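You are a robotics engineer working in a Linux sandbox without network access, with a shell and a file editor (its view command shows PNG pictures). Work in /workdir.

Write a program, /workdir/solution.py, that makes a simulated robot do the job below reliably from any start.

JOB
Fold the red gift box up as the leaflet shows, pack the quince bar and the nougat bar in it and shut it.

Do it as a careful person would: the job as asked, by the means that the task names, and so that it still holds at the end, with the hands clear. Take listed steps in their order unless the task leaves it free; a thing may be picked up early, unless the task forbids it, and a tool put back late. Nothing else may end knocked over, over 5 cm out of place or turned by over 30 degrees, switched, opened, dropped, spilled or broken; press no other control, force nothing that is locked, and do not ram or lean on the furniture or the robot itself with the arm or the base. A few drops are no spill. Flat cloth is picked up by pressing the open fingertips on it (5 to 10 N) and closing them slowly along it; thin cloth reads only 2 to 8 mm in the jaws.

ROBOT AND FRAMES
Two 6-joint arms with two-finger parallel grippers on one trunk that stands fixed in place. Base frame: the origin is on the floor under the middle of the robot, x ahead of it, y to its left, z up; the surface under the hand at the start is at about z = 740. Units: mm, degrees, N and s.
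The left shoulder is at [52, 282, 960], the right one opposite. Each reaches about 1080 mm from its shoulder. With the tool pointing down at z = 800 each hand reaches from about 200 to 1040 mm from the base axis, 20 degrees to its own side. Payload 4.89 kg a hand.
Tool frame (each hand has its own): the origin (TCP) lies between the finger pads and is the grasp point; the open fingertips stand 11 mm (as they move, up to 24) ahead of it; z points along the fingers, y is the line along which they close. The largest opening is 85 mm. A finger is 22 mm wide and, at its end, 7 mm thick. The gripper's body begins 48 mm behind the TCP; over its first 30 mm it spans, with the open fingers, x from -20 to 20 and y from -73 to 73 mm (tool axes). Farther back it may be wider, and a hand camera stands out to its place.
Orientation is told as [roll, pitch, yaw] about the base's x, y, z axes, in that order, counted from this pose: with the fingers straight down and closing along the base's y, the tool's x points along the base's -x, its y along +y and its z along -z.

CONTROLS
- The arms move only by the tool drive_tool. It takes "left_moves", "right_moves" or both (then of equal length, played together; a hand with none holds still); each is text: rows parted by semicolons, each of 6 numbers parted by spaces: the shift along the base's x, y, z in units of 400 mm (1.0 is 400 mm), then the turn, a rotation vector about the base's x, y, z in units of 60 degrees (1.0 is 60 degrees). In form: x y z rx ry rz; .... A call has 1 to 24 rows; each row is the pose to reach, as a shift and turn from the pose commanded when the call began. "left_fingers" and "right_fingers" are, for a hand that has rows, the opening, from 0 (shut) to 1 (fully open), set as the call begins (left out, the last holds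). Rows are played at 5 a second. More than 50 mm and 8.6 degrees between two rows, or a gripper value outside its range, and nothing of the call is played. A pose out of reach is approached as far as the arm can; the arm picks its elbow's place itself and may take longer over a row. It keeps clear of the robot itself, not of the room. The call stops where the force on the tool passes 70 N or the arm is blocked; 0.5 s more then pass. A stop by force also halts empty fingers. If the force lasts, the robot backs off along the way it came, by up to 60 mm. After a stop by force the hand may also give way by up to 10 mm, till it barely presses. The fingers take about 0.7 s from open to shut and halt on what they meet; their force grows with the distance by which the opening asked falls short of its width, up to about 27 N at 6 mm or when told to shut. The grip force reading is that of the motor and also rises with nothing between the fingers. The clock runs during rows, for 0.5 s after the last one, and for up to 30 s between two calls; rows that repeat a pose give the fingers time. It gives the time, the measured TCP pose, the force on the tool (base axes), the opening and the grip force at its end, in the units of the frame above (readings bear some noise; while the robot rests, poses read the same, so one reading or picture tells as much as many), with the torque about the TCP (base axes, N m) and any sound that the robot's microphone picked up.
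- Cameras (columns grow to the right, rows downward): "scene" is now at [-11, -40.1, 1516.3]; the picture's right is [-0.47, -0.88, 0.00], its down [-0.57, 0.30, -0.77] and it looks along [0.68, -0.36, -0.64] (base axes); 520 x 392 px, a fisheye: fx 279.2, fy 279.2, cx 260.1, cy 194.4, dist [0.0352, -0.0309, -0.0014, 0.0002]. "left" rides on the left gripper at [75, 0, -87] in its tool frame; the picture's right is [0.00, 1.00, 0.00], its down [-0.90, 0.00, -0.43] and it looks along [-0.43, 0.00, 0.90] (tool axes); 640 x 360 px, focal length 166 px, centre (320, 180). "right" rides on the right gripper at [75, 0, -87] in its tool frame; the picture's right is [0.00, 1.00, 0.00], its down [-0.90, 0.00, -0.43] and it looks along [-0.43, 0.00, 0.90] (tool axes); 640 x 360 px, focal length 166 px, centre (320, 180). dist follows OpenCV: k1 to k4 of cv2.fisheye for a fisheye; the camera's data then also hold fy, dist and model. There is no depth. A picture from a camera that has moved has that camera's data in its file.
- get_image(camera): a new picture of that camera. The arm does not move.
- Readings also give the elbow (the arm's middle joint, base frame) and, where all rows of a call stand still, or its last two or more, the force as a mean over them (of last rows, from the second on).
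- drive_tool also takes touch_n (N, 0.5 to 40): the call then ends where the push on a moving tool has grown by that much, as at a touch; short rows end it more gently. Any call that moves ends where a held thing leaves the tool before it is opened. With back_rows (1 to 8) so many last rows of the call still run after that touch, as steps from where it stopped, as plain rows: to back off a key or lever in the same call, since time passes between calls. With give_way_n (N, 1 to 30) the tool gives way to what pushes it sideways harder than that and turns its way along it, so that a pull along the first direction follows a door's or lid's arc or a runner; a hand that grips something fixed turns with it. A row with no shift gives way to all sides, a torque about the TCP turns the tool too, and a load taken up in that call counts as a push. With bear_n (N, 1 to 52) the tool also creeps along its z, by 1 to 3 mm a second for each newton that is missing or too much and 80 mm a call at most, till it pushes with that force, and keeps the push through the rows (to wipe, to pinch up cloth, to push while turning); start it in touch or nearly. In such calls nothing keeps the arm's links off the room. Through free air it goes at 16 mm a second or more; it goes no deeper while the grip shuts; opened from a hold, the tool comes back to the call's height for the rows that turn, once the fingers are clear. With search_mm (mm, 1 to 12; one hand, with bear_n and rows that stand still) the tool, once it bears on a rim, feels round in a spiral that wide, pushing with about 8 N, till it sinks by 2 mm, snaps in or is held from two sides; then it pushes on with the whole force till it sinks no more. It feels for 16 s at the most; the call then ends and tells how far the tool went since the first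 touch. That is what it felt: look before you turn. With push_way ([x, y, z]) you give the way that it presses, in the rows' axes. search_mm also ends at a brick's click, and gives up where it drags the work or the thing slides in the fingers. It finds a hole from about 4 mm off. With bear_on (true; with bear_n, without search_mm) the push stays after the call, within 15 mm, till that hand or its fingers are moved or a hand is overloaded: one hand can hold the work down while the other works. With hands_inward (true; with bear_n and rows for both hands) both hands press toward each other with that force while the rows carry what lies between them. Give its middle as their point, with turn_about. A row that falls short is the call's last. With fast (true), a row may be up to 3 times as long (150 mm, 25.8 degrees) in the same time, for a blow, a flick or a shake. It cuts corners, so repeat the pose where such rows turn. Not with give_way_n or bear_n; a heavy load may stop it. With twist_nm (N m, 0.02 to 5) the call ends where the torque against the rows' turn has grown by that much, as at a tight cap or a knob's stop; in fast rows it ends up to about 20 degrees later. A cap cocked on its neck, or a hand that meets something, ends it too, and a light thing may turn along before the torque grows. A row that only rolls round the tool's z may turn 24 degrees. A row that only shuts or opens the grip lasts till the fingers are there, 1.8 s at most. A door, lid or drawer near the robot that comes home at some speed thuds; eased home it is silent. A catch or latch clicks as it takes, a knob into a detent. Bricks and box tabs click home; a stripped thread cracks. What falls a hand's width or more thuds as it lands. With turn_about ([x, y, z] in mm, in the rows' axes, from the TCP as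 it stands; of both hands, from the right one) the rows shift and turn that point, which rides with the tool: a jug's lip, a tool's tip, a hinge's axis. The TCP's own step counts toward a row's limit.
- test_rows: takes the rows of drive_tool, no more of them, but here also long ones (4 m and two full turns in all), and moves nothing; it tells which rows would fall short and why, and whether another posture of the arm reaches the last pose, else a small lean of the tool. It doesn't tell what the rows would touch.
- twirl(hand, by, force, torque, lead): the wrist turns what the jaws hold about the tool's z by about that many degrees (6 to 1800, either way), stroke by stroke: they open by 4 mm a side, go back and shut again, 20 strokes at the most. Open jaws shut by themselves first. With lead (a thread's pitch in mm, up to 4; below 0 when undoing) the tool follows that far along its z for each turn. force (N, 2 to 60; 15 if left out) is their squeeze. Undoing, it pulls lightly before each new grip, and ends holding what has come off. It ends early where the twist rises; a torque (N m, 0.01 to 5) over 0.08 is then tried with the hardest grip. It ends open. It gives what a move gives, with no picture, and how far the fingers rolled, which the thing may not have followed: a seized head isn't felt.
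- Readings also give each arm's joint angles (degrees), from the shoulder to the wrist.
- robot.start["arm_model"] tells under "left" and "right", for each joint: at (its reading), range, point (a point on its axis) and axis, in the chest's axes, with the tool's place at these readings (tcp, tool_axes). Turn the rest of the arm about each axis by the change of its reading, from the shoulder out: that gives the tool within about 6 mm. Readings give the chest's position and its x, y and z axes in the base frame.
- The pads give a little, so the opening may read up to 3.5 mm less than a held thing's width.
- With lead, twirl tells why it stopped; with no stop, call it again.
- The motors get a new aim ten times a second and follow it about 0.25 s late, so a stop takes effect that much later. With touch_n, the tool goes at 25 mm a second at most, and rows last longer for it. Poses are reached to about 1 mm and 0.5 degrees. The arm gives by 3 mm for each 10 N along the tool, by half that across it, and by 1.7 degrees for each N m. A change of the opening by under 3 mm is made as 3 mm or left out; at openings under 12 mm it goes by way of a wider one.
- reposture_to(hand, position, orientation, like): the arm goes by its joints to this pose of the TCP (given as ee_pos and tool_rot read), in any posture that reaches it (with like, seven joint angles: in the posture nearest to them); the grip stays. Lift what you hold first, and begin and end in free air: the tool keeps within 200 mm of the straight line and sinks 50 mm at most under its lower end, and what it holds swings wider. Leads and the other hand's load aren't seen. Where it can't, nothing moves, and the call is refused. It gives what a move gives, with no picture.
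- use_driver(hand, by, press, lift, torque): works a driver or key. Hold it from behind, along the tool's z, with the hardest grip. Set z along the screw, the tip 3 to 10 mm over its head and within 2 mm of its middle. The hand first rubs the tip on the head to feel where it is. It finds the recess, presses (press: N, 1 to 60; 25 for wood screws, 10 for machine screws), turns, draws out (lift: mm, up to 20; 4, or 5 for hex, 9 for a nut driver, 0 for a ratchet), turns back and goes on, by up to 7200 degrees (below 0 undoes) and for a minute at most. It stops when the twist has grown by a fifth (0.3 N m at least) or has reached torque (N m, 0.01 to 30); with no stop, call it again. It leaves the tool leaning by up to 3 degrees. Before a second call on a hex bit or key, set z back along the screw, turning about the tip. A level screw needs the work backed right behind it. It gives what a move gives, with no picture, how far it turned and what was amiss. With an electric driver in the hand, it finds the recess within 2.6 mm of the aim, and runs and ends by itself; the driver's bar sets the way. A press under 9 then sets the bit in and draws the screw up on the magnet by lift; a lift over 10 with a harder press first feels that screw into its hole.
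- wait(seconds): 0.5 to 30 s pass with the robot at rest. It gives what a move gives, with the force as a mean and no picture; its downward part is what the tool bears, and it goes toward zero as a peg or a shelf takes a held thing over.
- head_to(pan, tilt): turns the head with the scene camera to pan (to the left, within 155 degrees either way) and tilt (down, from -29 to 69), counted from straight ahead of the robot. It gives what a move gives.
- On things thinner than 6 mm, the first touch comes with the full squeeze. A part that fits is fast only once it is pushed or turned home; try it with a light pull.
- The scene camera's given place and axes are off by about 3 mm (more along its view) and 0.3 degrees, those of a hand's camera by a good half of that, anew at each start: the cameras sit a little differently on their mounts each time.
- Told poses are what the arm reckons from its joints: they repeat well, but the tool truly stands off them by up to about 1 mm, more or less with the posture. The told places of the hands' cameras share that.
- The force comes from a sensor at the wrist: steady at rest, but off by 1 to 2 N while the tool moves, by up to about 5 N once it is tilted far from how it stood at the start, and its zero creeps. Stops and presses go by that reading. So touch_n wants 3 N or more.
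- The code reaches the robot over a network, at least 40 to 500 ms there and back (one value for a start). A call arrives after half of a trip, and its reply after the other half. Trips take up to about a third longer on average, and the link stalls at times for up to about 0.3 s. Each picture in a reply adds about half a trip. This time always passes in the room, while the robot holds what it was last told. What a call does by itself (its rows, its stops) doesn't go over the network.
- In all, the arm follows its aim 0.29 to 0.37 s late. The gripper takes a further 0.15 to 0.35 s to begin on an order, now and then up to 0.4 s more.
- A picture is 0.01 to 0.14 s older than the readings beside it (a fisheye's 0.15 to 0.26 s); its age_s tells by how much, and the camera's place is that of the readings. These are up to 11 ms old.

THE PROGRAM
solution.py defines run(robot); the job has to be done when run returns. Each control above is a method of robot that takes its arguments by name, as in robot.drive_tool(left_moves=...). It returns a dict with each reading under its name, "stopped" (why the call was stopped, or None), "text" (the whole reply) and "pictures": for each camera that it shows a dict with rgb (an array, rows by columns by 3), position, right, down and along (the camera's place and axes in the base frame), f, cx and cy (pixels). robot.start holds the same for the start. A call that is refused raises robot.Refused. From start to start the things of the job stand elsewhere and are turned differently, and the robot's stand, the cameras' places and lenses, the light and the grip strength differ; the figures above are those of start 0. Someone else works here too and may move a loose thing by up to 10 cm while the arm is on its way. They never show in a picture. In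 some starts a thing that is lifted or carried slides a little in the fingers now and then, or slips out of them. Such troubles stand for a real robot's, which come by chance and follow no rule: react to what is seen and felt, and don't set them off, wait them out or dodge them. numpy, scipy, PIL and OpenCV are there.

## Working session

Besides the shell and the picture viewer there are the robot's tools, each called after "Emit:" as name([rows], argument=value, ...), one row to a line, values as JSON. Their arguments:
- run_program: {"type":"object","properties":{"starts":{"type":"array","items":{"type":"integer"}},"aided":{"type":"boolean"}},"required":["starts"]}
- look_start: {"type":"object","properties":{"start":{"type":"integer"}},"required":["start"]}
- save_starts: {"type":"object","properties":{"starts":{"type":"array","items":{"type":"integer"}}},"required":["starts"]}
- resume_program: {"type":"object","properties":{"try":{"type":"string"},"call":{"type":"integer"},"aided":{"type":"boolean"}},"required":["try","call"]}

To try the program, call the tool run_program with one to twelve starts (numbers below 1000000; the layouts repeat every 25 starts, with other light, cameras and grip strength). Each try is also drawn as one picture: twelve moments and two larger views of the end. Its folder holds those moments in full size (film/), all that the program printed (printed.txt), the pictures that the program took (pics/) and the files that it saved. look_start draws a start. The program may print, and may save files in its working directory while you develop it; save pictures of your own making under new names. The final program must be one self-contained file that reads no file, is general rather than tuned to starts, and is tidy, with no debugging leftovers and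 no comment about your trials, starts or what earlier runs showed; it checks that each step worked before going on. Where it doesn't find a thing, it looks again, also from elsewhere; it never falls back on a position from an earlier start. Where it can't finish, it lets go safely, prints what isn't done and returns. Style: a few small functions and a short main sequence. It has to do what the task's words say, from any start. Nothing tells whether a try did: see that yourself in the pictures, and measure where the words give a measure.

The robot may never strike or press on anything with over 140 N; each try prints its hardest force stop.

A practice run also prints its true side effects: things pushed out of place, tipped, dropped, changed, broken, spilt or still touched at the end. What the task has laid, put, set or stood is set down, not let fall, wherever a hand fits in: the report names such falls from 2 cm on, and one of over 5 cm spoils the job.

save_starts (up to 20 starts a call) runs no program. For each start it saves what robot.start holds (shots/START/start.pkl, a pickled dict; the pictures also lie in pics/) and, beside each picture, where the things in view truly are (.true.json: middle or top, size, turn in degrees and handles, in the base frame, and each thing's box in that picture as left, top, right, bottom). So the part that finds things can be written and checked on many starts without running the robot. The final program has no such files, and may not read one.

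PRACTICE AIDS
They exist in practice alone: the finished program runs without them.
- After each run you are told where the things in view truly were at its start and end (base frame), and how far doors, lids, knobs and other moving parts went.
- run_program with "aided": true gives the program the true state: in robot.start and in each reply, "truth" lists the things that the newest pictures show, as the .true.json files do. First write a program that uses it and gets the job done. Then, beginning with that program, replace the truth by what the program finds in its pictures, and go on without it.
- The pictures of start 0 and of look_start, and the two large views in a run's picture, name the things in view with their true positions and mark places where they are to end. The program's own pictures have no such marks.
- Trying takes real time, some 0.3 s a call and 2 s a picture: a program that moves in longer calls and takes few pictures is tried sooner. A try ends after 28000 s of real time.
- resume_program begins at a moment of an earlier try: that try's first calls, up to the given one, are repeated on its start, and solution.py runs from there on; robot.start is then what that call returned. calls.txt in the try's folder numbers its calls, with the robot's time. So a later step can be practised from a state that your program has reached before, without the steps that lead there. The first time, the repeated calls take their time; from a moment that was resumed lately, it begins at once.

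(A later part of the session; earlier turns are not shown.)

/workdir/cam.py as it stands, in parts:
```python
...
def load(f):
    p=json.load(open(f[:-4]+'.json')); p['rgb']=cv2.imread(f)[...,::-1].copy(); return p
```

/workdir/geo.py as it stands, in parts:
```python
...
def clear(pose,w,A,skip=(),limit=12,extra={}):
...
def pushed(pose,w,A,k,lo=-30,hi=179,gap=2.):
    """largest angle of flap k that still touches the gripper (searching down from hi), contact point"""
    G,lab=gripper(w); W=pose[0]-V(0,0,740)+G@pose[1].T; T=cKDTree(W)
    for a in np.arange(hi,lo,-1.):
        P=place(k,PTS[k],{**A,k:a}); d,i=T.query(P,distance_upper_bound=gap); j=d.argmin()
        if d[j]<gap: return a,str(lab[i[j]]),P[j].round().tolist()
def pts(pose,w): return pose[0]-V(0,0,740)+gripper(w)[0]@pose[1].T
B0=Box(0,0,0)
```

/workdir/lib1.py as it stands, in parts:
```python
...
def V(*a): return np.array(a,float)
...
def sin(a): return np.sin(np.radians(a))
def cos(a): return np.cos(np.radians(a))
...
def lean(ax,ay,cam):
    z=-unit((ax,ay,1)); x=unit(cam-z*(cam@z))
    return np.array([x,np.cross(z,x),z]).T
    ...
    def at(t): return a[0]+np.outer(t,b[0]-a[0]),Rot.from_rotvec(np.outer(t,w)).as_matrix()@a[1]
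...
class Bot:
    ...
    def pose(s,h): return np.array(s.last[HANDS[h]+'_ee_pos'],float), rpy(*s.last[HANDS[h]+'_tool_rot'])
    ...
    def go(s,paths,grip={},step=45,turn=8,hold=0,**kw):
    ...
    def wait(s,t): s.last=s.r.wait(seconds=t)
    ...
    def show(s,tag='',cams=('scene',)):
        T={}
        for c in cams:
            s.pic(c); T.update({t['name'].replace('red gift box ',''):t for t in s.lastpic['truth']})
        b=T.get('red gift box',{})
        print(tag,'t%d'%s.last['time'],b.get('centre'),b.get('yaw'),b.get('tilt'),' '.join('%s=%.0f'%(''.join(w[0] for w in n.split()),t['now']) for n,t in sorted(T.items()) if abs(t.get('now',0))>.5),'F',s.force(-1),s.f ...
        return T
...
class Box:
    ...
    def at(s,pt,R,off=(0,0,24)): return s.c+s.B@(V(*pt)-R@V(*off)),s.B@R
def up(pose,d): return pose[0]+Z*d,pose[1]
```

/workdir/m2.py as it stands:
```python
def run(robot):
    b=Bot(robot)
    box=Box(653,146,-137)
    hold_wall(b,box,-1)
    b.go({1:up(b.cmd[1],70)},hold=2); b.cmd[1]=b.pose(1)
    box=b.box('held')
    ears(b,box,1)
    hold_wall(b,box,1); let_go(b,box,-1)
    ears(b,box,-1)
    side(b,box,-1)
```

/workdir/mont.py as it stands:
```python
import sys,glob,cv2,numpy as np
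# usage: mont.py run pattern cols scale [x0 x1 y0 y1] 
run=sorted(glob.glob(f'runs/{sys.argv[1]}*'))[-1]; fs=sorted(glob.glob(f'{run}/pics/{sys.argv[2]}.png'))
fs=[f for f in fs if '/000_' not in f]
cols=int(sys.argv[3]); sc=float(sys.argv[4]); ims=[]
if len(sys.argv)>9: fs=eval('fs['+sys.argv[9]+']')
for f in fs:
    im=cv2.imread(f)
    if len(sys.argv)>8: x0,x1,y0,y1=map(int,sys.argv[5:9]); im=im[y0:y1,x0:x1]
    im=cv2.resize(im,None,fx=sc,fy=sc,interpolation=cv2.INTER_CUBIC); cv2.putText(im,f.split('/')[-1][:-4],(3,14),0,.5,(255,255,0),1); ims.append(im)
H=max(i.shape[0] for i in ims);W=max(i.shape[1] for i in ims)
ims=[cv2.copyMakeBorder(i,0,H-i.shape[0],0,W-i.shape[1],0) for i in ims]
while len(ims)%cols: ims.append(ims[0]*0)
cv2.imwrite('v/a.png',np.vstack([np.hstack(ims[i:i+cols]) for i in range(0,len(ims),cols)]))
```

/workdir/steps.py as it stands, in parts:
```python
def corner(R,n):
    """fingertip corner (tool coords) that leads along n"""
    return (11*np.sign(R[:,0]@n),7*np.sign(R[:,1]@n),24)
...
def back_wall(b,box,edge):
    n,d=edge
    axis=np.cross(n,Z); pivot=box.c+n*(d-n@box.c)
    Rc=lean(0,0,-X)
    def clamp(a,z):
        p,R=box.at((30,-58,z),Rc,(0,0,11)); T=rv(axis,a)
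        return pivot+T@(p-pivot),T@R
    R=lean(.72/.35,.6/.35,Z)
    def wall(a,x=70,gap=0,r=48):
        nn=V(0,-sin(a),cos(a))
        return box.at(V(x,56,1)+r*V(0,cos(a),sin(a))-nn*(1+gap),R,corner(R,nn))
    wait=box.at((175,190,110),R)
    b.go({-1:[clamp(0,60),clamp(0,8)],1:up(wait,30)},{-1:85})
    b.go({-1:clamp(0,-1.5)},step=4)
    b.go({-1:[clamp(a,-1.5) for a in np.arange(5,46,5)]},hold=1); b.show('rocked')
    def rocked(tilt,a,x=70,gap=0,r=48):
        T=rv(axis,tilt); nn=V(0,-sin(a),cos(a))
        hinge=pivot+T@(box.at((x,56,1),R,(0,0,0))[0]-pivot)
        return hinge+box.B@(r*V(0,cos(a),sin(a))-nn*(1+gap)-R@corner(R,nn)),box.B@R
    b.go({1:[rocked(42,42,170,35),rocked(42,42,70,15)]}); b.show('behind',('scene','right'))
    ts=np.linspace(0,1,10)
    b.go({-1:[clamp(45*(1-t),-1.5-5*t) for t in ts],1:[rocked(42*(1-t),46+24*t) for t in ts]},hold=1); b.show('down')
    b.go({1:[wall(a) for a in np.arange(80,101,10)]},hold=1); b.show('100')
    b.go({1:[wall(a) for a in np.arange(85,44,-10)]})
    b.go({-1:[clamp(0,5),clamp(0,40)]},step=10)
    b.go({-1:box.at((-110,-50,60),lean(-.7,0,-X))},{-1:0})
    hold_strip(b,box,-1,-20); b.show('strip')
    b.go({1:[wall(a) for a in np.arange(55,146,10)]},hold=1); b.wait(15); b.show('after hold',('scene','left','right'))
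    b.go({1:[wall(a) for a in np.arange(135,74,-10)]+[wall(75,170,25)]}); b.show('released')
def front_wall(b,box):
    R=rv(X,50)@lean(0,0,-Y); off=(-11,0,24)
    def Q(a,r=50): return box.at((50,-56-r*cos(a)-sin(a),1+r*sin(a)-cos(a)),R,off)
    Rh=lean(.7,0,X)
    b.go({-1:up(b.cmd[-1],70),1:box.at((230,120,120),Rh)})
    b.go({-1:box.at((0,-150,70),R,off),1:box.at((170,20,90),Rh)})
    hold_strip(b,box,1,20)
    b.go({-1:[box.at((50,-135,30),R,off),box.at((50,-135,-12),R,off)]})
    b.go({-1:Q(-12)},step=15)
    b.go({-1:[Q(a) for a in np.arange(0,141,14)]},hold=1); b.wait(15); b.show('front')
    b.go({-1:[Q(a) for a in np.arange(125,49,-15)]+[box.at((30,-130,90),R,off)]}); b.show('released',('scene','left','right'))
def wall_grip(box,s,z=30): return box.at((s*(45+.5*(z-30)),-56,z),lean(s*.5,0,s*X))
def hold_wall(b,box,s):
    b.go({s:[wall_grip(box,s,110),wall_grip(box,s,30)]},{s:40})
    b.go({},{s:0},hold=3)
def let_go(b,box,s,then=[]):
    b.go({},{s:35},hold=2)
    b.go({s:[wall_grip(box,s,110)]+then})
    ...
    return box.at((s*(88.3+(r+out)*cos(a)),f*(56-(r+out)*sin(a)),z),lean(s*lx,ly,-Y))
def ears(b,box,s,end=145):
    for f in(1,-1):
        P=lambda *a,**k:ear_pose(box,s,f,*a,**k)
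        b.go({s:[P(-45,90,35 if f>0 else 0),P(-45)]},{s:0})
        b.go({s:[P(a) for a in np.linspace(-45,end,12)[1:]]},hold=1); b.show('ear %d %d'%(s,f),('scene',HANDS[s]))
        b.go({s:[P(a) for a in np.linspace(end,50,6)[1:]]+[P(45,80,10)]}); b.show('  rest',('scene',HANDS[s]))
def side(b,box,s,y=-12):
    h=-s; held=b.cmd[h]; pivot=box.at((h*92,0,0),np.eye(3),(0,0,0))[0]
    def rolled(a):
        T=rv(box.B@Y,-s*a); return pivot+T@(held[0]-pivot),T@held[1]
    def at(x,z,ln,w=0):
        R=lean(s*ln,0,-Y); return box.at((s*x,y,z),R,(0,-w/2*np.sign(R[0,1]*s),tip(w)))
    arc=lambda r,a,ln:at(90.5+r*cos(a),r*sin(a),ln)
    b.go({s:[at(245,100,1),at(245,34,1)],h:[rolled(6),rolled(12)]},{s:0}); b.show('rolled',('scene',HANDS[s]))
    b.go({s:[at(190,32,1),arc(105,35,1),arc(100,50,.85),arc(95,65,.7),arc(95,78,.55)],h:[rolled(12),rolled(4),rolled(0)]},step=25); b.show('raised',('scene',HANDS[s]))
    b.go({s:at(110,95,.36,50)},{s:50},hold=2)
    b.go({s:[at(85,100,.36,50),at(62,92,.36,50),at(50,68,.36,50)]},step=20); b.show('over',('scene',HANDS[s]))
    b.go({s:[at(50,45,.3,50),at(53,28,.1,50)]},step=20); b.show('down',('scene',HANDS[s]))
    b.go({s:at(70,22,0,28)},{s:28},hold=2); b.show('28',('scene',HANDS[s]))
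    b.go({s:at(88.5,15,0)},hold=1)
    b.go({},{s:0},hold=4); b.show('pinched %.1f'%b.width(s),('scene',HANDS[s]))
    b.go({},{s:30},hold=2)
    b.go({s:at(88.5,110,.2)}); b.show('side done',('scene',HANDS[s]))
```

```bash
cd /workdir && python3 - <<'EOF'
s=open('steps.py').read()
s=s.replace("b.go({s:[at(245,100,1),at(245,34,1)],h:[rolled(6),rolled(12)]},{s:0})","b.go({s:[at(232,100,.5),at(228,34,.6)],h:[rolled(6),rolled(12)]},{s:0})")
s=s.replace("[at(190,32,1),arc(105,35,1),arc(100,50,.85),arc(95,65,.7),arc(95,78,.55)]","[at(188,26,.75),arc(100,32,.8),arc(97,50,.75),arc(95,65,.65),arc(95,78,.5)]")
open('steps.py','w').write(s)
EOF
cat lib1.py steps.py m2.py > solution.py; python3 mock.py "[(653,146,-137)]" "bx=Box(653,146,-137); f.p={'left':bx.at((30,-130,90),rv(X,50)@lean(0,0,-Y)),'right':bx.at((138,20,0),lean(.7,0,X))}"
```

```text
   !! ik -1 -34.00239363045819 [  -2.6   39.8    0.    43.3   60.1 -135.9] [ -0.6  84.9  75.   91.9  73.3 -58.5]
calls 29 time 64.00000000000001
```

```bash
cd /workdir && cat > m2.py <<'EOF'
def run(robot):
    b=Bot(robot)
    box=Box(653,146,-137)
    hold_wall(b,box,-1)
    b.go({1:up(b.cmd[1],70)},hold=2); b.cmd[1]=b.pose(1)
    b.show('held')
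    box=Box(660,140,-120)
    b.go({-1:wall_grip(box,-1)},step=15,turn=4); b.show('moved')
    ears(b,box,1)
    hold_wall(b,box,1); let_go(b,box,-1)
    ears(b,box,-1)
    side(b,box,-1)
EOF
cat lib1.py steps.py m2.py > solution.py; python3 mock.py "[(653,146,-137)]" "bx=Box(653,146,-137); f.p={'left':bx.at((30,-130,90),rv(X,50)@lean(0,0,-Y)),'right':bx.at((138,20,0),lean(.7,0,X))}"
```

```text
calls 30 time 65.40000000000002
```

Emit:
resume_program(try="runs/021_start2", call=49, aided=true)

```text
start 2: the program ran to its end; ended at 188 s after 64 calls; force stops 1, the hardest at 70 N; side effects: gift box front is still touched; picture: runs/022_start2/film.png
truly, at the start (base frame, mm): red gift box middle [707.0, 56.0, 741.0], turned -102.0 degrees; quince bar middle [464.0, -151.0, 757.0], turned 179.0 degrees; red gift box inside top [711.0, 55.0, 742.0], turned -102.0 degrees; nougat bar middle [458.0, -235.0, 756.0], turned 172.0 degrees; red gift box left front ear middle [649.0, 184.0, 741.0], turned to -0.0 degrees (shut 90.0, open 0.0); red gift box left wall top middle [740.0, 206.0, 741.0], turned to 0.0 degrees (shut 90.0, open 0.0); red gift box left inner wall middle [747.0, 237.0, 741.0], turned to 0.0 degrees (shut 90.0, open 0.0); red gift box left outer wall middle [734.0, 174.0, 741.0], turned to -0.0 degrees (shut 90.0, open 0.0); red gift box front wall middle [624.0, 74.0, 741.0], turned to 0.0 degrees (shut 90.0, open 0.0); sweets board middle [461.0, -193.0, 744.0], turned 176.0 degrees; red gift box left back ear middle [814.0, 148.0, 741.0], turned to 0.0 degrees (shut 90.0, open 0.0); red gift box right front ear middle [601.0, -36.0, 741.0], turned to -0.0 degrees (shut 90.0, open 0.0); red gift box right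 inner wall middle [668.0, -125.0, 741.0], turned to 0.0 degrees (shut 90.0, open 0.0); red gift box back wall middle [792.0, 37.0, 741.0], turned to -0.0 degrees (shut 90.0, open 0.0); red gift box right wall top middle [674.0, -94.0, 741.0], turned to 0.0 degrees (shut 90.0, open 0.0); red gift box right outer wall middle [681.0, -62.0, 741.0], turned to -0.0 degrees (shut 90.0, open 0.0)
truly, at the end (base frame, mm): red gift box middle [668.0, 151.0, 752.0], turned -120.0 degrees; quince bar middle [464.0, -151.0, 757.0], turned 179.0 degrees; red gift box inside top [671.0, 149.0, 753.0], turned -120.0 degrees; nougat bar middle [458.0, -235.0, 756.0], turned 172.0 degrees; red gift box left inner wall middle [718.0, 238.0, 836.0], turned to 64.9 degrees (shut 90.0, open 0.0); red gift box right front ear middle [595.0, 87.0, 770.0], turned to 88.7 degrees (shut 90.0, open 0.0); red gift box front wall middle [617.0, 176.0, 781.0], turned to 89.4 degrees (shut 90.0, open 0.0); red gift box left front ear middle [683.0, 241.0, 790.0], turned to 87.0 degrees (shut 90.0, open 0.0); red gift box left outer wall middle [721.0, 243.0, 788.0], turned to 51.4 degrees (shut 90.0, open 0.0); red gift box left back ear middle [750.0, 204.0, 798.0], turned to 81.8 degrees (shut 90.0, open 0.0); red gift box right outer wall middle [608.0, 46.0, 741.0], turned to 6.7 degrees (shut 90.0, open 0.0); red gift box right back ear middle [659.0, 45.0, 776.0], turned to 80.7 degrees (shut 90.0, open 0.0); red gift box left lid wing middle [802.0, 180.0, 870.0], turned to -0.6 degrees (shut 90.0, open 0.0); red gift box right wall top middle [592.0, 18.0, 741.0], turned to 0.8 degrees (shut 90.0, open 0.0); red gift box back wall middle [725.0, 114.0, 779.0], turned to 66.9 degrees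 (shut 90.0, open 0.0); red gift box right inner wall middle [577.0, -9.0, 741.0], turned to -0.0 degrees (shut 90.0, open 0.0)
truly, parts that move: red gift box left front ear turns from 90 (shut) to 0 (open) degrees: -0 at the start, -18.2 to 161.7 on the way, 87 at the end; red gift box left wall top turns from 90 (shut) to 0 (open) degrees: 0 at the start, 0 to 44.6 on the way, 18.2 at the end; red gift box left inner wall turns from 90 (shut) to 0 (open) degrees: 0 at the start, -0.1 to 112.5 on the way, 64.9 at the end; red gift box left outer wall turns from 90 (shut) to 0 (open) degrees: -0 at the start, -0 to 90.7 on the way, 51.4 at the end; red gift box front wall turns from 90 (shut) to 0 (open) degrees: 0 at the start, -6 to 148.7 on the way, 89.4 at the end; red gift box left back ear turns from 90 (shut) to 0 (open) degrees: 0 at the start, -0.5 to 154 on the way, 81.8 at the end; red gift box right front ear turns from 90 (shut) to 0 (open) degrees: -0 at the start, -18.2 to 166.5 on the way, 88.7 at the end; red gift box right inner wall turns from 90 (shut) to 0 (open) degrees: 0 at the start, 0 to 0 on the way, -0 at the end
-1.4  0.5]
ear 1 -1 t129 [660.0, 140.0, 741.0] -120.0 0 bw=67 fw=90 lfe=-7 rbe=81 rfe=166 rwt=1 F [-0.7  0.5 -1.4] [ 0.5 -0.8 -0.1]
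  rest t132 [661.0, 140.0, 741.0] -120.0 0 bw=67 fw=90 lfe=-7 rbe=81 rfe=89 rlw=1 rwt=1 F [-0.6  0.2 -1. ] [-0.1 -0.5 -0.3]
ear -1 1 t149 [660.0, 140.0, 741.0] -120.0 0 bw=66 fw=90 lbe=154 lfe=-7 llw=-1 rbe=81 rfe=89 rwt=1 F [-0.5  1.4 -0.1] [ 0.7 -0.7  0.6]
  rest t152 [660.0, 140.0, 741.0] -120.0 0 bw=66 fw=90 lbe=82 lfe=-7 llw=-1 rbe=81 rfe=89 rwt=1 F [-0.8  1.2 -1.7] [ 0.6 -0.9  1. ]
ear -1 -1 t158 [660.0, 140.0, 741.0] -120.0 0 bw=66 fw=90 lbe=82 lfe=162 rbe=81 rfe=89 rwt=1 F [-0.2  0.1 -0.4] [-0.4 -1.3  0.8]
  rest t161 [660.0, 140.0, 741.0] -120.0 0 bw=66 fw=90 lbe=82 lfe=86 llw=-1 rbe=81 rfe=89 rwt=1 F [ 0.   0.6 -1. ] [ 0.5 -0.8  0.8]
rolled t163 [659.0, 138.0, 760.0] -120.0 12 bw=66 fw=90 lbe=82 lfe=86 rbe=81 rfe=89 row=11 rwt=1 F [-0.7  0.5 -0.8] [ 0.3 -1.   1.2]
raised t166 [660.0, 140.0, 741.0] -120.0 0 bw=66 fw=90 lbe=84 lfe=89 liw=6 llw=-1 low=78 lwt=6 rbe=81 rfe=89 row=1 rwt=1 F [-0.4  0.9 -0.5] [ 0.3 -1.7  0.7]
over t170 [660.0, 140.0, 741.0] -120.0 0 bw=66 fw=90 lbe=96 lfe=90 liw=39 llw=-1 low=90 lwt=45 rbe=81 rfe=89 row=1 rwt=1 F [-0.1  1.7  1. ] [-0.3 -2.3 -0.1]
down t174 [660.0, 140.0, 741.0] -120.0 0 bw=66 fw=90 lbe=90 lfe=90 liw=108 llw=-1 low=90 lwt=16 rbe=81 rfe=89 row=1 rwt=1 F [-9.2 -5.3 25. ] [ 2.2  0.3 -2. ]
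28 t176 [661.0, 142.0, 741.0] -120.0 0 bw=67 fw=90 lbe=90 lfe=103 liw=111 llw=-1 low=91 lwt=22 rbe=81 rfe=89 row=1 rwt=1 F [-14.3 -15.1  31.1] [ 7.9  5.2 -2.1]
   >> 178.7 stopped in row 2 (left hand): the held thing left the tool; the commanded pose is now the measured one
   >> 179.7 stops so far: 1, the hardest at 70 N | stopped in row 1 (right hand): the force on the tool passed its limit at 70 N (the readings are from after the stop); the commanded pose is now the measured one
   >> 181.5 stops so far: 1, the hardest at 70 N
pinched 32.0 t181 [665.0, 147.0, 741.0] -120.0 0 bw=68 fw=90 lbe=90 lfe=100 liw=112 llw=-1 low=91 lwt=26 rbe=81 rfe=89 rwt=1 F [ 1.5  2.9 -0.3] [-1.2 -2.9  2. ]
   >> 184.2 stops so far: 1, the hardest at 70 N
   >> 185.8 stops so far: 1, the hardest at 70 N | stopped in row 2 (left hand): the held thing left the tool; the commanded pose is now the measured one
   >> 186.9 stops so far: 1, the hardest at 70 N
side done t186 [668.0, 151.0, 752.0] -120.0 7 bw=67 fw=89 lbe=82 lfe=87 liw=65 llw=-1 low=51 lwt=18 rbe=81 rfe=89 row=7 rwt=1 F [ 0.1  0.  -0.2] [ 0.3 -0.7  0.6]
```

```bash
cd /workdir && ls runs/022_start2/pics | grep png | tail -22 | tr '\n' ' '; python3 mont.py 022 '*_left' 2 1 0 640 0 360 -6:-2
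```

```text
093_scene.png 094_left.png 096_scene.png 097_left.png 100_scene.png 101_left.png 103_scene.png 104_left.png 106_scene.png 107_left.png 109_scene.png 110_left.png 113_scene.png 114_left.png 116_scene.png 117_left.png 119_scene.png 120_left.png 124_scene.png 125_left.png 129_scene.png 130_left.png 
```

View /workdir/v/a.png

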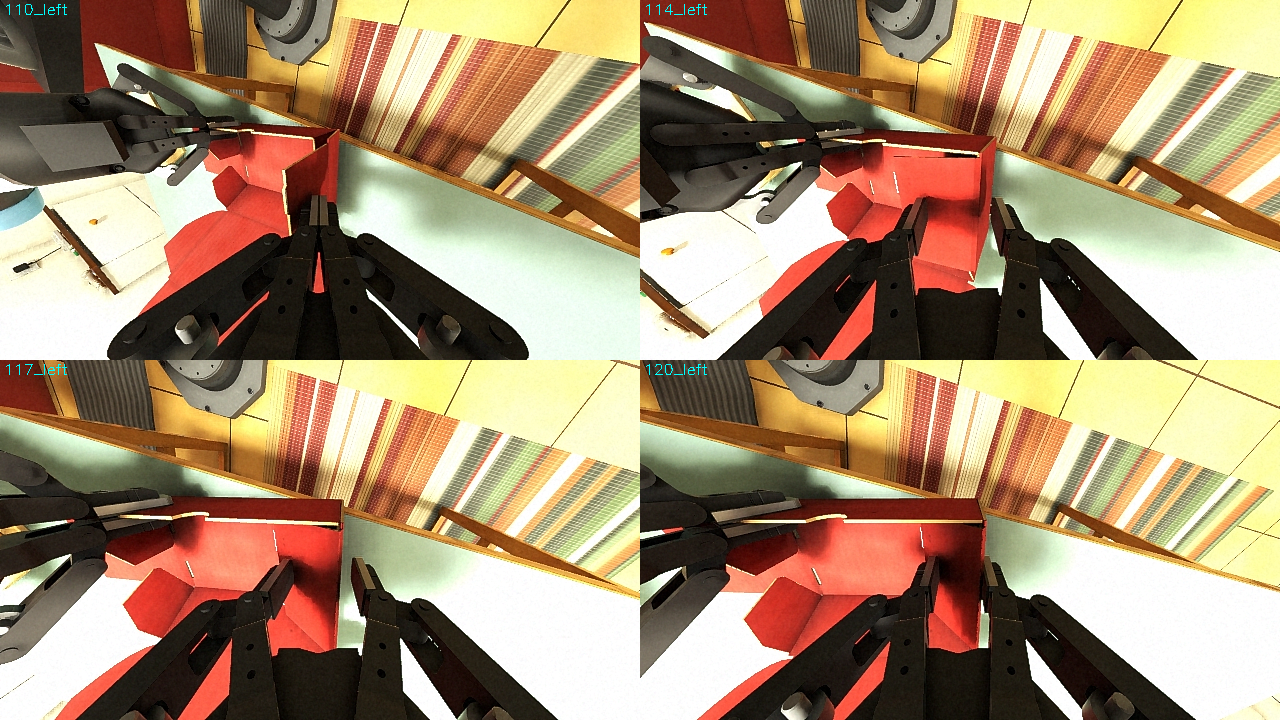

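```bash
cd /workdir && head -8 runs/022_start2/printed.txt | cut -c1-170
```

```text
held t111 [653.0, 146.0, 741.0] -137.0 0 bw=72 fw=90 lfe=-7 lwt=1 rfe=-7 rlw=1 rwt=1 F [-0.6  0.4 -0.6] [-0.1 -1.7  0.6]
moved t114 [661.0, 140.0, 741.0] -120.0 0 bw=72 fw=90 lfe=-7 lwt=1 rfe=-7 rlw=1 rwt=1 F [ 0.   1.2 -1. ] [-0.2 -1.5  0.7]
ear 1 1 t120 [661.0, 140.0, 741.0] -120.0 0 bw=67 fw=90 lfe=-7 rbe=152 rfe=-7 rlw=1 rwt=1 F [-0.5 -0.3 -0.5] [-0.7 -0.8  0.5]
  rest t123 [661.0, 140.0, 741.0] -120.0 0 bw=67 fw=90 lfe=-7 rbe=81 rfe=-7 rlw=1 rwt=1 F [ 0.   0.1 -1.2] [ 0.2 -1.4  0.5]
ear 1 -1 t129 [660.0, 140.0, 741.0] -120.0 0 bw=67 fw=90 lfe=-7 rbe=81 rfe=166 rwt=1 F [-0.7  0.5 -1.4] [ 0.5 -0.8 -0.1]
  rest t132 [661.0, 140.0, 741.0] -120.0 0 bw=67 fw=90 lfe=-7 rbe=81 rfe=89 rlw=1 rwt=1 F [-0.6  0.2 -1. ] [-0.1 -0.5 -0.3]
ear -1 1 t149 [660.0, 140.0, 741.0] -120.0 0 bw=66 fw=90 lbe=154 lfe=-7 llw=-1 rbe=81 rfe=89 rwt=1 F [-0.5  1.4 -0.1] [ 0.7 -0.7  0.6]
  rest t152 [660.0, 140.0, 741.0] -120.0 0 bw=66 fw=90 lbe=82 lfe=-7 llw=-1 rbe=81 rfe=89 rwt=1 F [-0.8  1.2 -1.7] [ 0.6 -0.9  1. ]
```

```bash
cd /workdir && python3 - <<'EOF'
s=open('steps.py').read()
a=s.index("    b.go({1:[wall(a) for a in np.arange(55,146,10)]}"); b=s.index("def front_wall")
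s=s[:a]+'''    crease_back(b,box)
def back_push(box,a,x=70,gap=0,r=48):
    k=np.interp(a,[80,140],[2.06,1.0]); R=lean(k,k*.83,Z); n=V(0,-sin(a),cos(a))
    return box.at(V(x,56,1)+r*V(0,cos(a),sin(a))-n*(1+gap),R,corner(R,n))
def crease_back(b,box,end=151):
    b.go({1:[back_push(box,a) for a in np.linspace(55,end,10)]},hold=1); b.wait(15); b.show('after hold',('scene','left','right'))
    b.go({1:[back_push(box,a) for a in np.arange(135,84,-10)]+[back_push(box,85,170,25)]}); b.show('released')
'''+s[b:]
open('steps.py','w').write(s)
EOF
cat > m2.py <<'EOF'
def run(robot):
    b=Bot(robot)
    box=b.box()
    crease_back(b,box)
    b.go({-1:up(b.cmd[-1],30)},hold=2); b.cmd[-1]=b.pose(-1)
    front_wall(b,b.box())
    box=b.box()
    hold_wall(b,box,-1)
    b.go({1:up(b.cmd[1],70)})
    box=Box(660,140,-120)
    b.go({-1:wall_grip(box,-1)},step=15,turn=4); b.show('moved')
    ears(b,box,1)
    hold_wall(b,box,1); let_go(b,box,-1)
    ears(b,box,-1)
    side(b,box,-1)
EOF
sed -i 's/def ears(b,box,s,end=145):/def ears(b,box,s):/; s/        P=lambda \*a,\*\*k:ear_pose(box,s,f,\*a,\*\*k)/        P=lambda *a,**k:ear_pose(box,s,f,*a,**k); end=152 if f>0 else 145/' steps.py
cat lib1.py steps.py m2.py > solution.py; python3 mock.py "[(645,150,-134)]" "bx=Box(645,150,-134); f.p={'right':back_push(bx,45),'left':bx.at((-138,-20,0),lean(-.7,0,-X))}"
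cat > g1.py <<'EOF'
from geo import *
exec(open('steps.py').read())
H={'holder':pts(B0.at((-138,-20,0),lean(-.7,0,-X),(11,0,24)),0)}
for a in (45,70,90,110,130,151):
    p=back_push(B0,a); A=dict(bw=a)
    print(a,pushed(p,0,A,'bw',hi=175),clear(p,0,A,('bw',),limit=14,extra=H))
EOF
python3 g1.py
```

```text
call 0 arms 240 jaw jaw | table 22 w2 R
call 1 arms 245 jaw jaw | table 30 w2 R
call 7 arms 160 jaw jaw | table -22 cam L
call 8 arms 136 jaw jaw | table -22 cam L
call 9 arms 66 jaw jaw | table -10 cam L
call 10 arms 73 jaw jaw | table 28 cam L
calls 41 time 121.80000000000004
45 (np.float64(47.0), 'f-', [77.0, 90.0, 37.0]) lid:f- 4, beR:f- 2, wR:cam 1, table:block 9
70 (np.float64(72.0), 'f-', [77.0, 71.0, 48.0]) lid:f- 7, beR:f- 5, wR:f- 9
90 (np.float64(91.0), 'f-', [77.0, 55.0, 51.0]) lid:f- 8, beR:f- 7, wR:f- 11
110 (np.float64(110.0), 'f-', [67.0, 37.0, 53.0]) lid:f- 2, beR:f- 9, wR:f- 8
130 (np.float64(128.0), 'f-', [67.0, 22.0, 44.0]) lid:f- 5, beR:f- 10, wR:f- 11
151 (np.float64(149.0), 'f-', [67.0, 17.0, 24.0]) lid:f- 8, beR:f- 11, wR:f- 14
```

Emit:
resume_program(try="runs/021_start2", call=29, aided=true)

```text
start 2: the program ran to its end; ended at 186 s after 86 calls; force stops 0; side effects: gift box front is still touched; picture: runs/023_start2/film.png
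truly, at the start (base frame, mm): red gift box middle [707.0, 56.0, 741.0], turned -102.0 degrees; quince bar middle [464.0, -151.0, 757.0], turned 179.0 degrees; red gift box inside top [711.0, 55.0, 742.0], turned -102.0 degrees; nougat bar middle [458.0, -235.0, 756.0], turned 172.0 degrees; red gift box left front ear middle [649.0, 184.0, 741.0], turned to -0.0 degrees (shut 90.0, open 0.0); red gift box left wall top middle [740.0, 206.0, 741.0], turned to 0.0 degrees (shut 90.0, open 0.0); red gift box left inner wall middle [747.0, 237.0, 741.0], turned to 0.0 degrees (shut 90.0, open 0.0); red gift box left outer wall middle [734.0, 174.0, 741.0], turned to -0.0 degrees (shut 90.0, open 0.0); red gift box front wall middle [624.0, 74.0, 741.0], turned to 0.0 degrees (shut 90.0, open 0.0); sweets board middle [461.0, -193.0, 744.0], turned 176.0 degrees; red gift box left back ear middle [814.0, 148.0, 741.0], turned to 0.0 degrees (shut 90.0, open 0.0); red gift box right front ear middle [601.0, -36.0, 741.0], turned to -0.0 degrees (shut 90.0, open 0.0); red gift box right inner wall middle [668.0, -125.0, 741.0], turned to 0.0 degrees (shut 90.0, open 0.0); red gift box back wall middle [792.0, 37.0, 741.0], turned to -0.0 degrees (shut 90.0, open 0.0); red gift box right wall top middle [674.0, -94.0, 741.0], turned to 0.0 degrees (shut 90.0, open 0.0); red gift box right outer wall middle [681.0, -62.0, 741.0], turned to -0.0 degrees (shut 90.0, open 0.0)
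truly, at the end (base frame, mm): red gift box middle [661.0, 142.0, 742.0], turned -120.0 degrees; quince bar middle [464.0, -151.0, 757.0], turned 179.0 degrees; red gift box inside top [665.0, 140.0, 743.0], turned -120.0 degrees; nougat bar middle [458.0, -235.0, 756.0], turned 172.0 degrees; red gift box right front ear middle [590.0, 80.0, 771.0], turned to 89.1 degrees (shut 90.0, open 0.0); red gift box front wall middle [612.0, 170.0, 772.0], turned to 89.2 degrees (shut 90.0, open 0.0); red gift box left inner wall middle [713.0, 231.0, 807.0], turned to 71.2 degrees (shut 90.0, open 0.0); red gift box left lid wing middle [780.0, 195.0, 855.0], turned to -1.0 degrees (shut 90.0, open 0.0); red gift box right outer wall middle [602.0, 37.0, 742.0], turned to 0.6 degrees (shut 90.0, open 0.0); red gift box right back ear middle [649.0, 46.0, 773.0], turned to 87.2 degrees (shut 90.0, open 0.0); red gift box left front ear middle [678.0, 235.0, 771.0], turned to 87.8 degrees (shut 90.0, open 0.0); red gift box left outer wall middle [716.0, 237.0, 765.0], turned to 51.2 degrees (shut 90.0, open 0.0); red gift box left back ear middle [738.0, 202.0, 773.0], turned to 86.8 degrees (shut 90.0, open 0.0); red gift box right wall top middle [586.0, 9.0, 742.0], turned to 1.2 degrees (shut 90.0, open 0.0); red gift box lid middle [728.0, 104.0, 854.0], turned to 0.2 degrees (shut 90.0, open 0.0); red gift box back wall middle [715.0, 112.0, 771.0], turned to 80.3 degrees (shut 90.0, open 0.0)
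truly, parts that move: red gift box left front ear turns from 90 (shut) to 0 (open) degrees: -0 at the start, -5.2 to 164.7 on the way, 87.8 at the end; red gift box left wall top turns from 90 (shut) to 0 (open) degrees: 0 at the start, 0 to 62.8 on the way, 29.6 at the end; red gift box left inner wall turns from 90 (shut) to 0 (open) degrees: 0 at the start, 0 to 125.2 on the way, 71.2 at the end; red gift box left outer wall turns from 90 (shut) to 0 (open) degrees: -0 at the start, -0 to 90.4 on the way, 51.2 at the end; red gift box front wall turns from 90 (shut) to 0 (open) degrees: 0 at the start, -6 to 142.2 on the way, 89.2 at the end; red gift box left back ear turns from 90 (shut) to 0 (open) degrees: 0 at the start, -10.9 to 162.7 on the way, 86.8 at the end; red gift box right front ear turns from 90 (shut) to 0 (open) degrees: -0 at the start, -5.3 to 167.2 on the way, 89.1 at the end; red gift box right inner wall turns from 90 (shut) to 0 (open) degrees: 0 at the start, -0.3 to 0.7 on the way, 0.7 at the end
1 rbe=-1 rfe=-1 rlw=1 rwt=1 F [-0.9  0.9 -0.1] [-2.1 -2.8 23.1]
moved t114 [660.0, 139.0, 742.0] -120.0 0 bw=82 fw=90 lbe=-1 lfe=-1 low=1 rbe=-1 rfe=-1 rlw=1 F [ 0.   0.9 -0.9] [ 0.2 -1.3  0.3]
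ear 1 1 t121 [660.0, 139.0, 742.0] -120.0 0 bw=77 fw=90 lbe=-1 lfe=-1 low=1 lwt=1 rbe=163 rfe=-1 rlw=1 F [-0.1  0.3 -0.6] [-0.8 -0.8  0.4]
  rest t124 [660.0, 139.0, 742.0] -120.0 0 bw=77 fw=90 lbe=-1 lfe=-1 low=1 lwt=1 rbe=88 rfe=-1 rlw=1 F [-0.4  0.5 -0.8] [ 0.7 -1.7  0.3]
ear 1 -1 t130 [660.0, 139.0, 742.0] -120.0 0 bw=77 fw=90 lbe=-1 lfe=-1 low=1 lwt=1 rbe=87 rfe=167 rlw=1 F [-1.   1.  -0.8] [ 0.7 -0.8  0.1]
  rest t133 [660.0, 139.0, 742.0] -120.0 0 bw=77 fw=90 lbe=-1 lfe=-1 low=1 lwt=1 rbe=87 rfe=89 rlw=1 F [ 0.1  0.8 -0.9] [ 0.1 -0.6  0.2]
ear -1 1 t150 [660.0, 138.0, 742.0] -120.0 1 bw=76 fw=90 lbe=162 lfe=-1 llw=-1 low=1 lwt=1 rbe=87 rfe=89 F [-0.8  1.  -0.1] [ 0.7 -1.2  0.7]
  rest t153 [659.0, 139.0, 742.0] -120.0 0 bw=76 fw=90 lbe=87 lfe=-1 llw=-1 low=1 lwt=1 rbe=87 rfe=89 F [-1.   1.1 -1.2] [ 0.  -0.9  0.7]
ear -1 -1 t159 [659.0, 139.0, 742.0] -120.0 0 bw=76 fw=90 lbe=87 lfe=165 llw=-1 low=1 lwt=1 rbe=87 rfe=89 F [ 0.2 -0.3  0.3] [-0.3 -1.1  0.6]
  rest t162 [659.0, 139.0, 742.0] -120.0 0 bw=76 fw=90 lbe=87 lfe=88 llw=-1 low=1 lwt=1 rbe=87 rfe=89 F [-0.5  0.5 -0.2] [ 0.1 -0.9  0.8]
rolled t164 [658.0, 137.0, 761.0] -120.0 12 bw=76 fw=90 lfe=88 lwt=1 rbe=87 rfe=89 riw=1 rlw=1 row=10 rwt=1 F [-0.4  0.6 -0.5] [-0.2 -0.9  1. ]
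raised t167 [660.0, 139.0, 742.0] -120.0 1 bw=76 fw=89 lbe=87 lfe=89 liw=6 llw=-1 low=79 lwt=6 rbe=87 rfe=89 row=1 rwt=1 F [ 0.4  1.3 -1.1] [-0.1 -1.4  0.5]
over t171 [660.0, 139.0, 742.0] -120.0 1 bw=76 fw=90 lbe=98 lfe=90 liw=20 llw=-1 low=90 lwt=63 rbe=87 rfe=89 row=1 rwt=1 F [0.8 1.7 0.9] [-0.4 -2.1 -0.6]
down t174 [660.0, 139.0, 742.0] -120.0 1 bw=76 fw=90 lbe=91 liw=96 llw=-1 low=90 lwt=40 rbe=87 rfe=89 row=1 rwt=1 F [-1.7  0.3  1.9] [ 0.7 -0.9 -0.9]
28 t176 [661.0, 143.0, 742.0] -119.0 1 bw=77 fw=88 lbe=89 lfe=90 liw=113 llw=-1 low=90 lwt=38 rbe=87 rfe=89 row=1 rwt=1 F [-5.2 -6.9  0.9] [ 5.6  5.3 -0.1]
   >> 178.1 stopped in row 1 (left hand): the held thing left the tool; the commanded pose is now the measured one
pinched 6.4 t181 [661.0, 142.0, 741.0] -120.0 0 bw=80 fw=89 lbe=90 lfe=90 liw=125 llw=-1 low=90 lwt=55 rbe=87 rfe=89 row=1 rwt=1 F [-0.5 -0.6  2.8] [0.6 0.1 0. ]
side done t185 [661.0, 142.0, 742.0] -120.0 1 fw=89 lbe=87 lfe=88 liw=71 llw=-1 low=51 lwt=30 rbe=87 rfe=89 row=1 rwt=1 F [ 0.1 -0.1 -0.5] [ 0.1 -0.9  0.2]
```

```bash
cd /workdir && head -9 runs/023_start2/printed.txt | cut -c1-190; python3 mont.py 023 '0[34]*_right' 2 1 0 640 0 360 0:2; ls runs/023_start2/pics | head -30 | grep png | tr '\n' ' '
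```

```text
 t42 [645.0, 150.0, 741.0] -134.0 0 bw=39 rlw=2 F [-6.9 -0.9 21. ] [ 1.2 -2.4  1.5]
after hold t61 [644.0, 151.0, 741.0] -135.0 0 bw=146 lbe=-11 l=1 rbe=-11 rlw=1 F [-5.4 -0.9 20.7] [ 2.1 -1.5  5.8]
released t65 [644.0, 151.0, 741.0] -135.0 0 bw=86 lbe=-1 rbe=-1 rlw=1 F [-5.6  0.7 20.6] [ 1.3 -1.7  1.7]
 t67 [644.0, 151.0, 741.0] -135.0 0 bw=86 lbe=-1 rbe=-1 rlw=1 F [-0.5  0.4 -1.4] [ 0.7 -2.   1.5]
front t100 [645.0, 151.0, 741.0] -135.0 0 bw=86 fw=142 lbe=-1 lfe=-5 rbe=-1 rfe=-5 rlw=1 rwt=1 F [-3.9  3.2  2.3] [-1.9 -3.1 23.2]
released t103 [645.0, 151.0, 741.0] -135.0 0 bw=86 fw=85 lfe=-1 rbe=-1 rfe=-1 rlw=1 rwt=1 F [-0.9  0.9 -0.1] [-2.1 -2.8 23.1]
 t103 [645.0, 151.0, 741.0] -135.0 0 bw=86 fw=85 lfe=-1 rbe=-1 rfe=-1 rlw=1 rwt=1 F [-0.9  0.9 -0.1] [-2.1 -2.8 23.1]
moved t114 [660.0, 139.0, 742.0] -120.0 0 bw=82 fw=90 lbe=-1 lfe=-1 low=1 rbe=-1 rfe=-1 rlw=1 F [ 0.   0.9 -0.9] [ 0.2 -1.3  0.3]
ear 1 1 t121 [660.0, 139.0, 742.0] -120.0 0 bw=77 fw=90 lbe=-1 lfe=-1 low=1 lwt=1 rbe=163 rfe=-1 rlw=1 F [-0.1  0.3 -0.6] [-0.8 -0.8  0.4]
036_scene.png 037_scene.png 041_scene.png 042_left.png 043_right.png 045_scene.png 047_scene.png 059_scene.png 061_scene.png 062_left.png 063_right.png 064_scene.png 070_scene.png 074_scene.png 075_right.png 
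```

View /workdir/v/a.png

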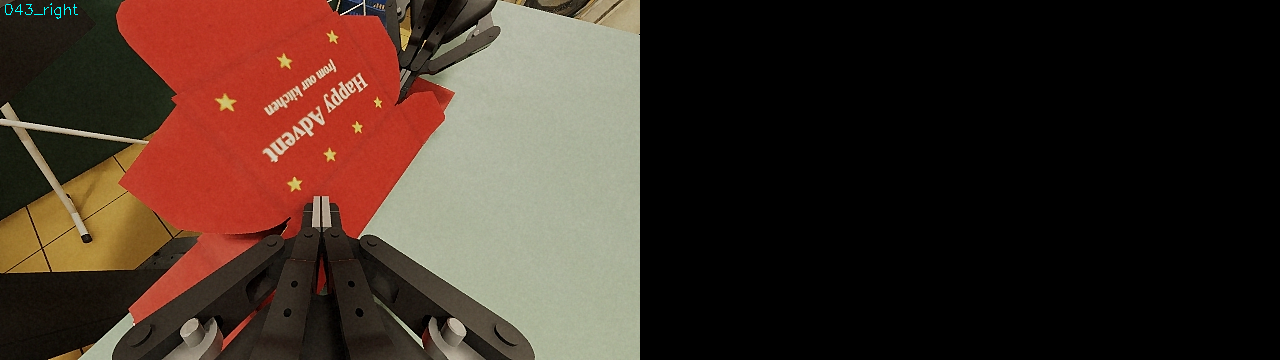

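```bash
cd /workdir && grep -n "" runs/023_start2/calls.txt | sed -n '86,100p' | tr '\n' ';'; python3 - <<'EOF'
s=open('steps.py').read()
s+='''def nudge(b,box,s):
    R=lean(s*.8,0,-Y)
    b.go({s:[box.at((s*175,105,110),R),box.at((s*105,105,95),R)]},{s:0})
    b.go({s:box.at((s*105,54,95),R)},step=15,hold=1); b.show('nudge')
    b.go({s:[box.at((s*105,85,95),R),box.at((s*175,85,110),R)]}); b.show('nudged')
'''
open('steps.py','w').write(s)
EOF
cat > m2.py <<'EOF'
def run(robot):
    b=Bot(robot)
    box=Box(660,140,-120)
    nudge(b,box,-1)
    side(b,box,-1)
EOF
cat lib1.py steps.py m2.py > solution.py; python3 mock.py "[(660,140,-120)]" "bx=Box(660,140,-120); f.p={'right':wall_grip(bx,1),'left':ear_pose(bx,-1,-1,45,80,10)}"; awk '$2>158 && $2<166' runs/023_start2/calls.txt
```

```text
86:86 159.4 s get_image;87:87 159.7 s get_image;88:88 162.0 s drive_tool;89:89 162.2 s get_image;90:90 162.5 s get_image;91:91 164.4 s drive_tool;92:92 164.7 s get_image;93:93 165.0 s get_image;94:94 167.7 s drive_tool;95:95 167.9 s get_image;96:96 168.3 s get_image;97:97 169.8 s drive_tool;98:98 171.8 s drive_tool;99:99 172.0 s get_image;100:100 172.4 s get_image;calls 13 time 21.799999999999997
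85 159.2 s drive_tool
86 159.4 s get_image
87 159.7 s get_image
88 162.0 s drive_tool
89 162.2 s get_image
90 162.5 s get_image
91 164.4 s drive_tool
92 164.7 s get_image
93 165.0 s get_image
```

Emit:
resume_program(try="runs/023_start2", call=90, aided=true)

```text
start 2: the program ran to its end; ended at 192 s after 29 calls; force stops 0; side effects: gift box front is still touched; picture: runs/024_start2/film.png
truly, at the start (base frame, mm): red gift box middle [707.0, 56.0, 741.0], turned -102.0 degrees; quince bar middle [464.0, -151.0, 757.0], turned 179.0 degrees; red gift box inside top [711.0, 55.0, 742.0], turned -102.0 degrees; nougat bar middle [458.0, -235.0, 756.0], turned 172.0 degrees; red gift box left front ear middle [649.0, 184.0, 741.0], turned to -0.0 degrees (shut 90.0, open 0.0); red gift box left wall top middle [740.0, 206.0, 741.0], turned to 0.0 degrees (shut 90.0, open 0.0); red gift box left inner wall middle [747.0, 237.0, 741.0], turned to 0.0 degrees (shut 90.0, open 0.0); red gift box left outer wall middle [734.0, 174.0, 741.0], turned to -0.0 degrees (shut 90.0, open 0.0); red gift box front wall middle [624.0, 74.0, 741.0], turned to 0.0 degrees (shut 90.0, open 0.0); sweets board middle [461.0, -193.0, 744.0], turned 176.0 degrees; red gift box left back ear middle [814.0, 148.0, 741.0], turned to 0.0 degrees (shut 90.0, open 0.0); red gift box right front ear middle [601.0, -36.0, 741.0], turned to -0.0 degrees (shut 90.0, open 0.0); red gift box right inner wall middle [668.0, -125.0, 741.0], turned to 0.0 degrees (shut 90.0, open 0.0); red gift box back wall middle [792.0, 37.0, 741.0], turned to -0.0 degrees (shut 90.0, open 0.0); red gift box right wall top middle [674.0, -94.0, 741.0], turned to 0.0 degrees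 (shut 90.0, open 0.0); red gift box right outer wall middle [681.0, -62.0, 741.0], turned to -0.0 degrees (shut 90.0, open 0.0)
truly, at the end (base frame, mm): red gift box middle [659.0, 139.0, 742.0], turned -120.0 degrees; quince bar middle [464.0, -151.0, 757.0], turned 179.0 degrees; red gift box inside top [663.0, 137.0, 743.0], turned -120.0 degrees; nougat bar middle [458.0, -235.0, 756.0], turned 172.0 degrees; red gift box right front ear middle [588.0, 78.0, 771.0], turned to 89.1 degrees (shut 90.0, open 0.0); red gift box front wall middle [611.0, 167.0, 772.0], turned to 89.5 degrees (shut 90.0, open 0.0); red gift box left wall top middle [704.0, 216.0, 802.0], turned to 82.0 degrees (shut 90.0, open 0.0); red gift box left lid wing middle [766.0, 200.0, 857.0], turned to 4.9 degrees (shut 90.0, open 0.0); red gift box right back ear middle [644.0, 45.0, 773.0], turned to 87.1 degrees (shut 90.0, open 0.0); red gift box right outer wall middle [599.0, 34.0, 743.0], turned to 0.5 degrees (shut 90.0, open 0.0); red gift box left inner wall middle [702.0, 214.0, 773.0], turned to 97.2 degrees (shut 90.0, open 0.0); red gift box left outer wall middle [705.0, 218.0, 772.0], turned to 89.6 degrees (shut 90.0, open 0.0); red gift box left front ear middle [676.0, 232.0, 770.0], turned to 89.5 degrees (shut 90.0, open 0.0); red gift box left back ear middle [733.0, 199.0, 771.0], turned to 89.5 degrees (shut 90.0, open 0.0); red gift box lid middle [715.0, 108.0, 856.0], turned to 1.0 degrees (shut 90.0, open 0.0); red gift box right wall top middle [583.0, 6.0, 744.0], turned to 1.2 degrees (shut 90.0, open 0.0)
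truly, parts that move: red gift box left front ear turns from 90 (shut) to 0 (open) degrees: -0 at the start, -5.2 to 164.7 on the way, 89.5 at the end; red gift box left wall top turns from 90 (shut) to 0 (open) degrees: 0 at the start, 0 to 101.4 on the way, 82 at the end; red gift box left inner wall turns from 90 (shut) to 0 (open) degrees: 0 at the start, 0 to 103.1 on the way, 97.2 at the end; red gift box left outer wall turns from 90 (shut) to 0 (open) degrees: -0 at the start, -0 to 90.4 on the way, 89.6 at the end; red gift box front wall turns from 90 (shut) to 0 (open) degrees: 0 at the start, -1.5 to 142.2 on the way, 89.5 at the end; red gift box left back ear turns from 90 (shut) to 0 (open) degrees: 0 at the start, -10.9 to 162.7 on the way, 89.5 at the end; red gift box right front ear turns from 90 (shut) to 0 (open) degrees: -0 at the start, -5.3 to 167.2 on the way, 89.1 at the end; red gift box right inner wall turns from 90 (shut) to 0 (open) degrees: 0 at the start, -0.3 to 1 on the way, 1 at the end
nudge t166 [659.0, 140.0, 743.0] -120.0 2 bw=92 fw=92 lbe=87 lfe=88 llw=10 lwt=1 l=5 rbe=87 rfe=89 F [ 0.3  0.4 -0.7] [-0.6 -0.9  0.6]
nudged t168 [660.0, 139.0, 742.0] -120.0 1 bw=86 fw=89 lbe=87 lfe=88 llw=5 l=1 rbe=87 rfe=89 rlw=1 F [-0.6  0.5 -1.3] [ 0.1 -1.1  0.5]
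rolled t170 [659.0, 137.0, 761.0] -120.0 12 bw=85 fw=90 lfe=88 lwt=1 rbe=87 rfe=89 riw=1 rlw=1 row=10 rwt=2 F [-0.7  0.6 -0.9] [ 0.1 -1.5  1.1]
raised t173 [659.0, 139.0, 742.0] -120.0 1 bw=85 fw=89 lbe=88 lfe=89 liw=6 llw=5 low=78 lwt=6 rbe=87 rfe=89 row=1 rwt=1 F [-0.2  1.3 -1.4] [-0.3 -1.3  0.8]
over t177 [659.0, 139.0, 742.0] -120.0 1 bw=85 fw=89 lbe=90 lfe=90 liw=13 llw=5 low=90 lwt=69 l=1 rbe=87 rfe=89 row=1 F [0.5 0.8 0.8] [-0.2 -1.9 -0.3]
down t180 [659.0, 139.0, 742.0] -120.0 0 bw=85 fw=89 lbe=90 lfe=90 liw=35 llw=5 low=90 lwt=99 rbe=87 rfe=89 row=1 rwt=1 F [-0.5  0.2  1.3] [ 0.4 -1.  -0.3]
28 t182 [660.0, 139.0, 742.0] -120.0 1 bw=86 fw=89 lbe=90 lfe=90 liw=56 llw=5 low=90 lwt=101 rbe=87 rfe=89 row=1 rwt=1 F [-1.3 -0.9  0.1] [0.5 0.  0.9]
pinched 6.4 t186 [659.0, 139.0, 742.0] -120.0 1 bw=86 fw=90 lbe=90 lfe=90 liw=103 llw=5 low=90 lwt=77 rbe=87 rfe=89 rwt=1 F [-0.5 -1.5  7.2] [ 1.   0.2 -0.4]
side done t190 [659.0, 139.0, 742.0] -120.0 1 fw=90 lbe=90 lfe=90 liw=97 llw=5 low=90 lwt=82 l=1 rbe=87 rfe=89 rwt=1 F [-0.3  0.2 -1.1] [ 0.4 -1.1  0. ]
```

```bash
cd /workdir
python3 mont.py 024 '*_left' 2 2 160 480 60 300 -2:; python3 -c "
import pickle;d=pickle.load(open('shots/2/start.pkl','rb'));print(d.keys())"
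```

```text
dict_keys(['stopped', 'text', 'time', 'left_ee_pos', 'left_tool_rot', 'left_ft_force', 'left_moment', 'left_gripper_width', 'left_finger_force', 'left_joint angles', 'left_elbow', 'right_ee_pos', 'right_tool_rot', 'right_ft_force', 'right_moment', 'right_gripper_width', 'right_finger_force', 'right_joint angles', 'right_elbow', 'chest position', 'chest axes', 'head pan, tilt', 'pictures', 'arm_model'])
```

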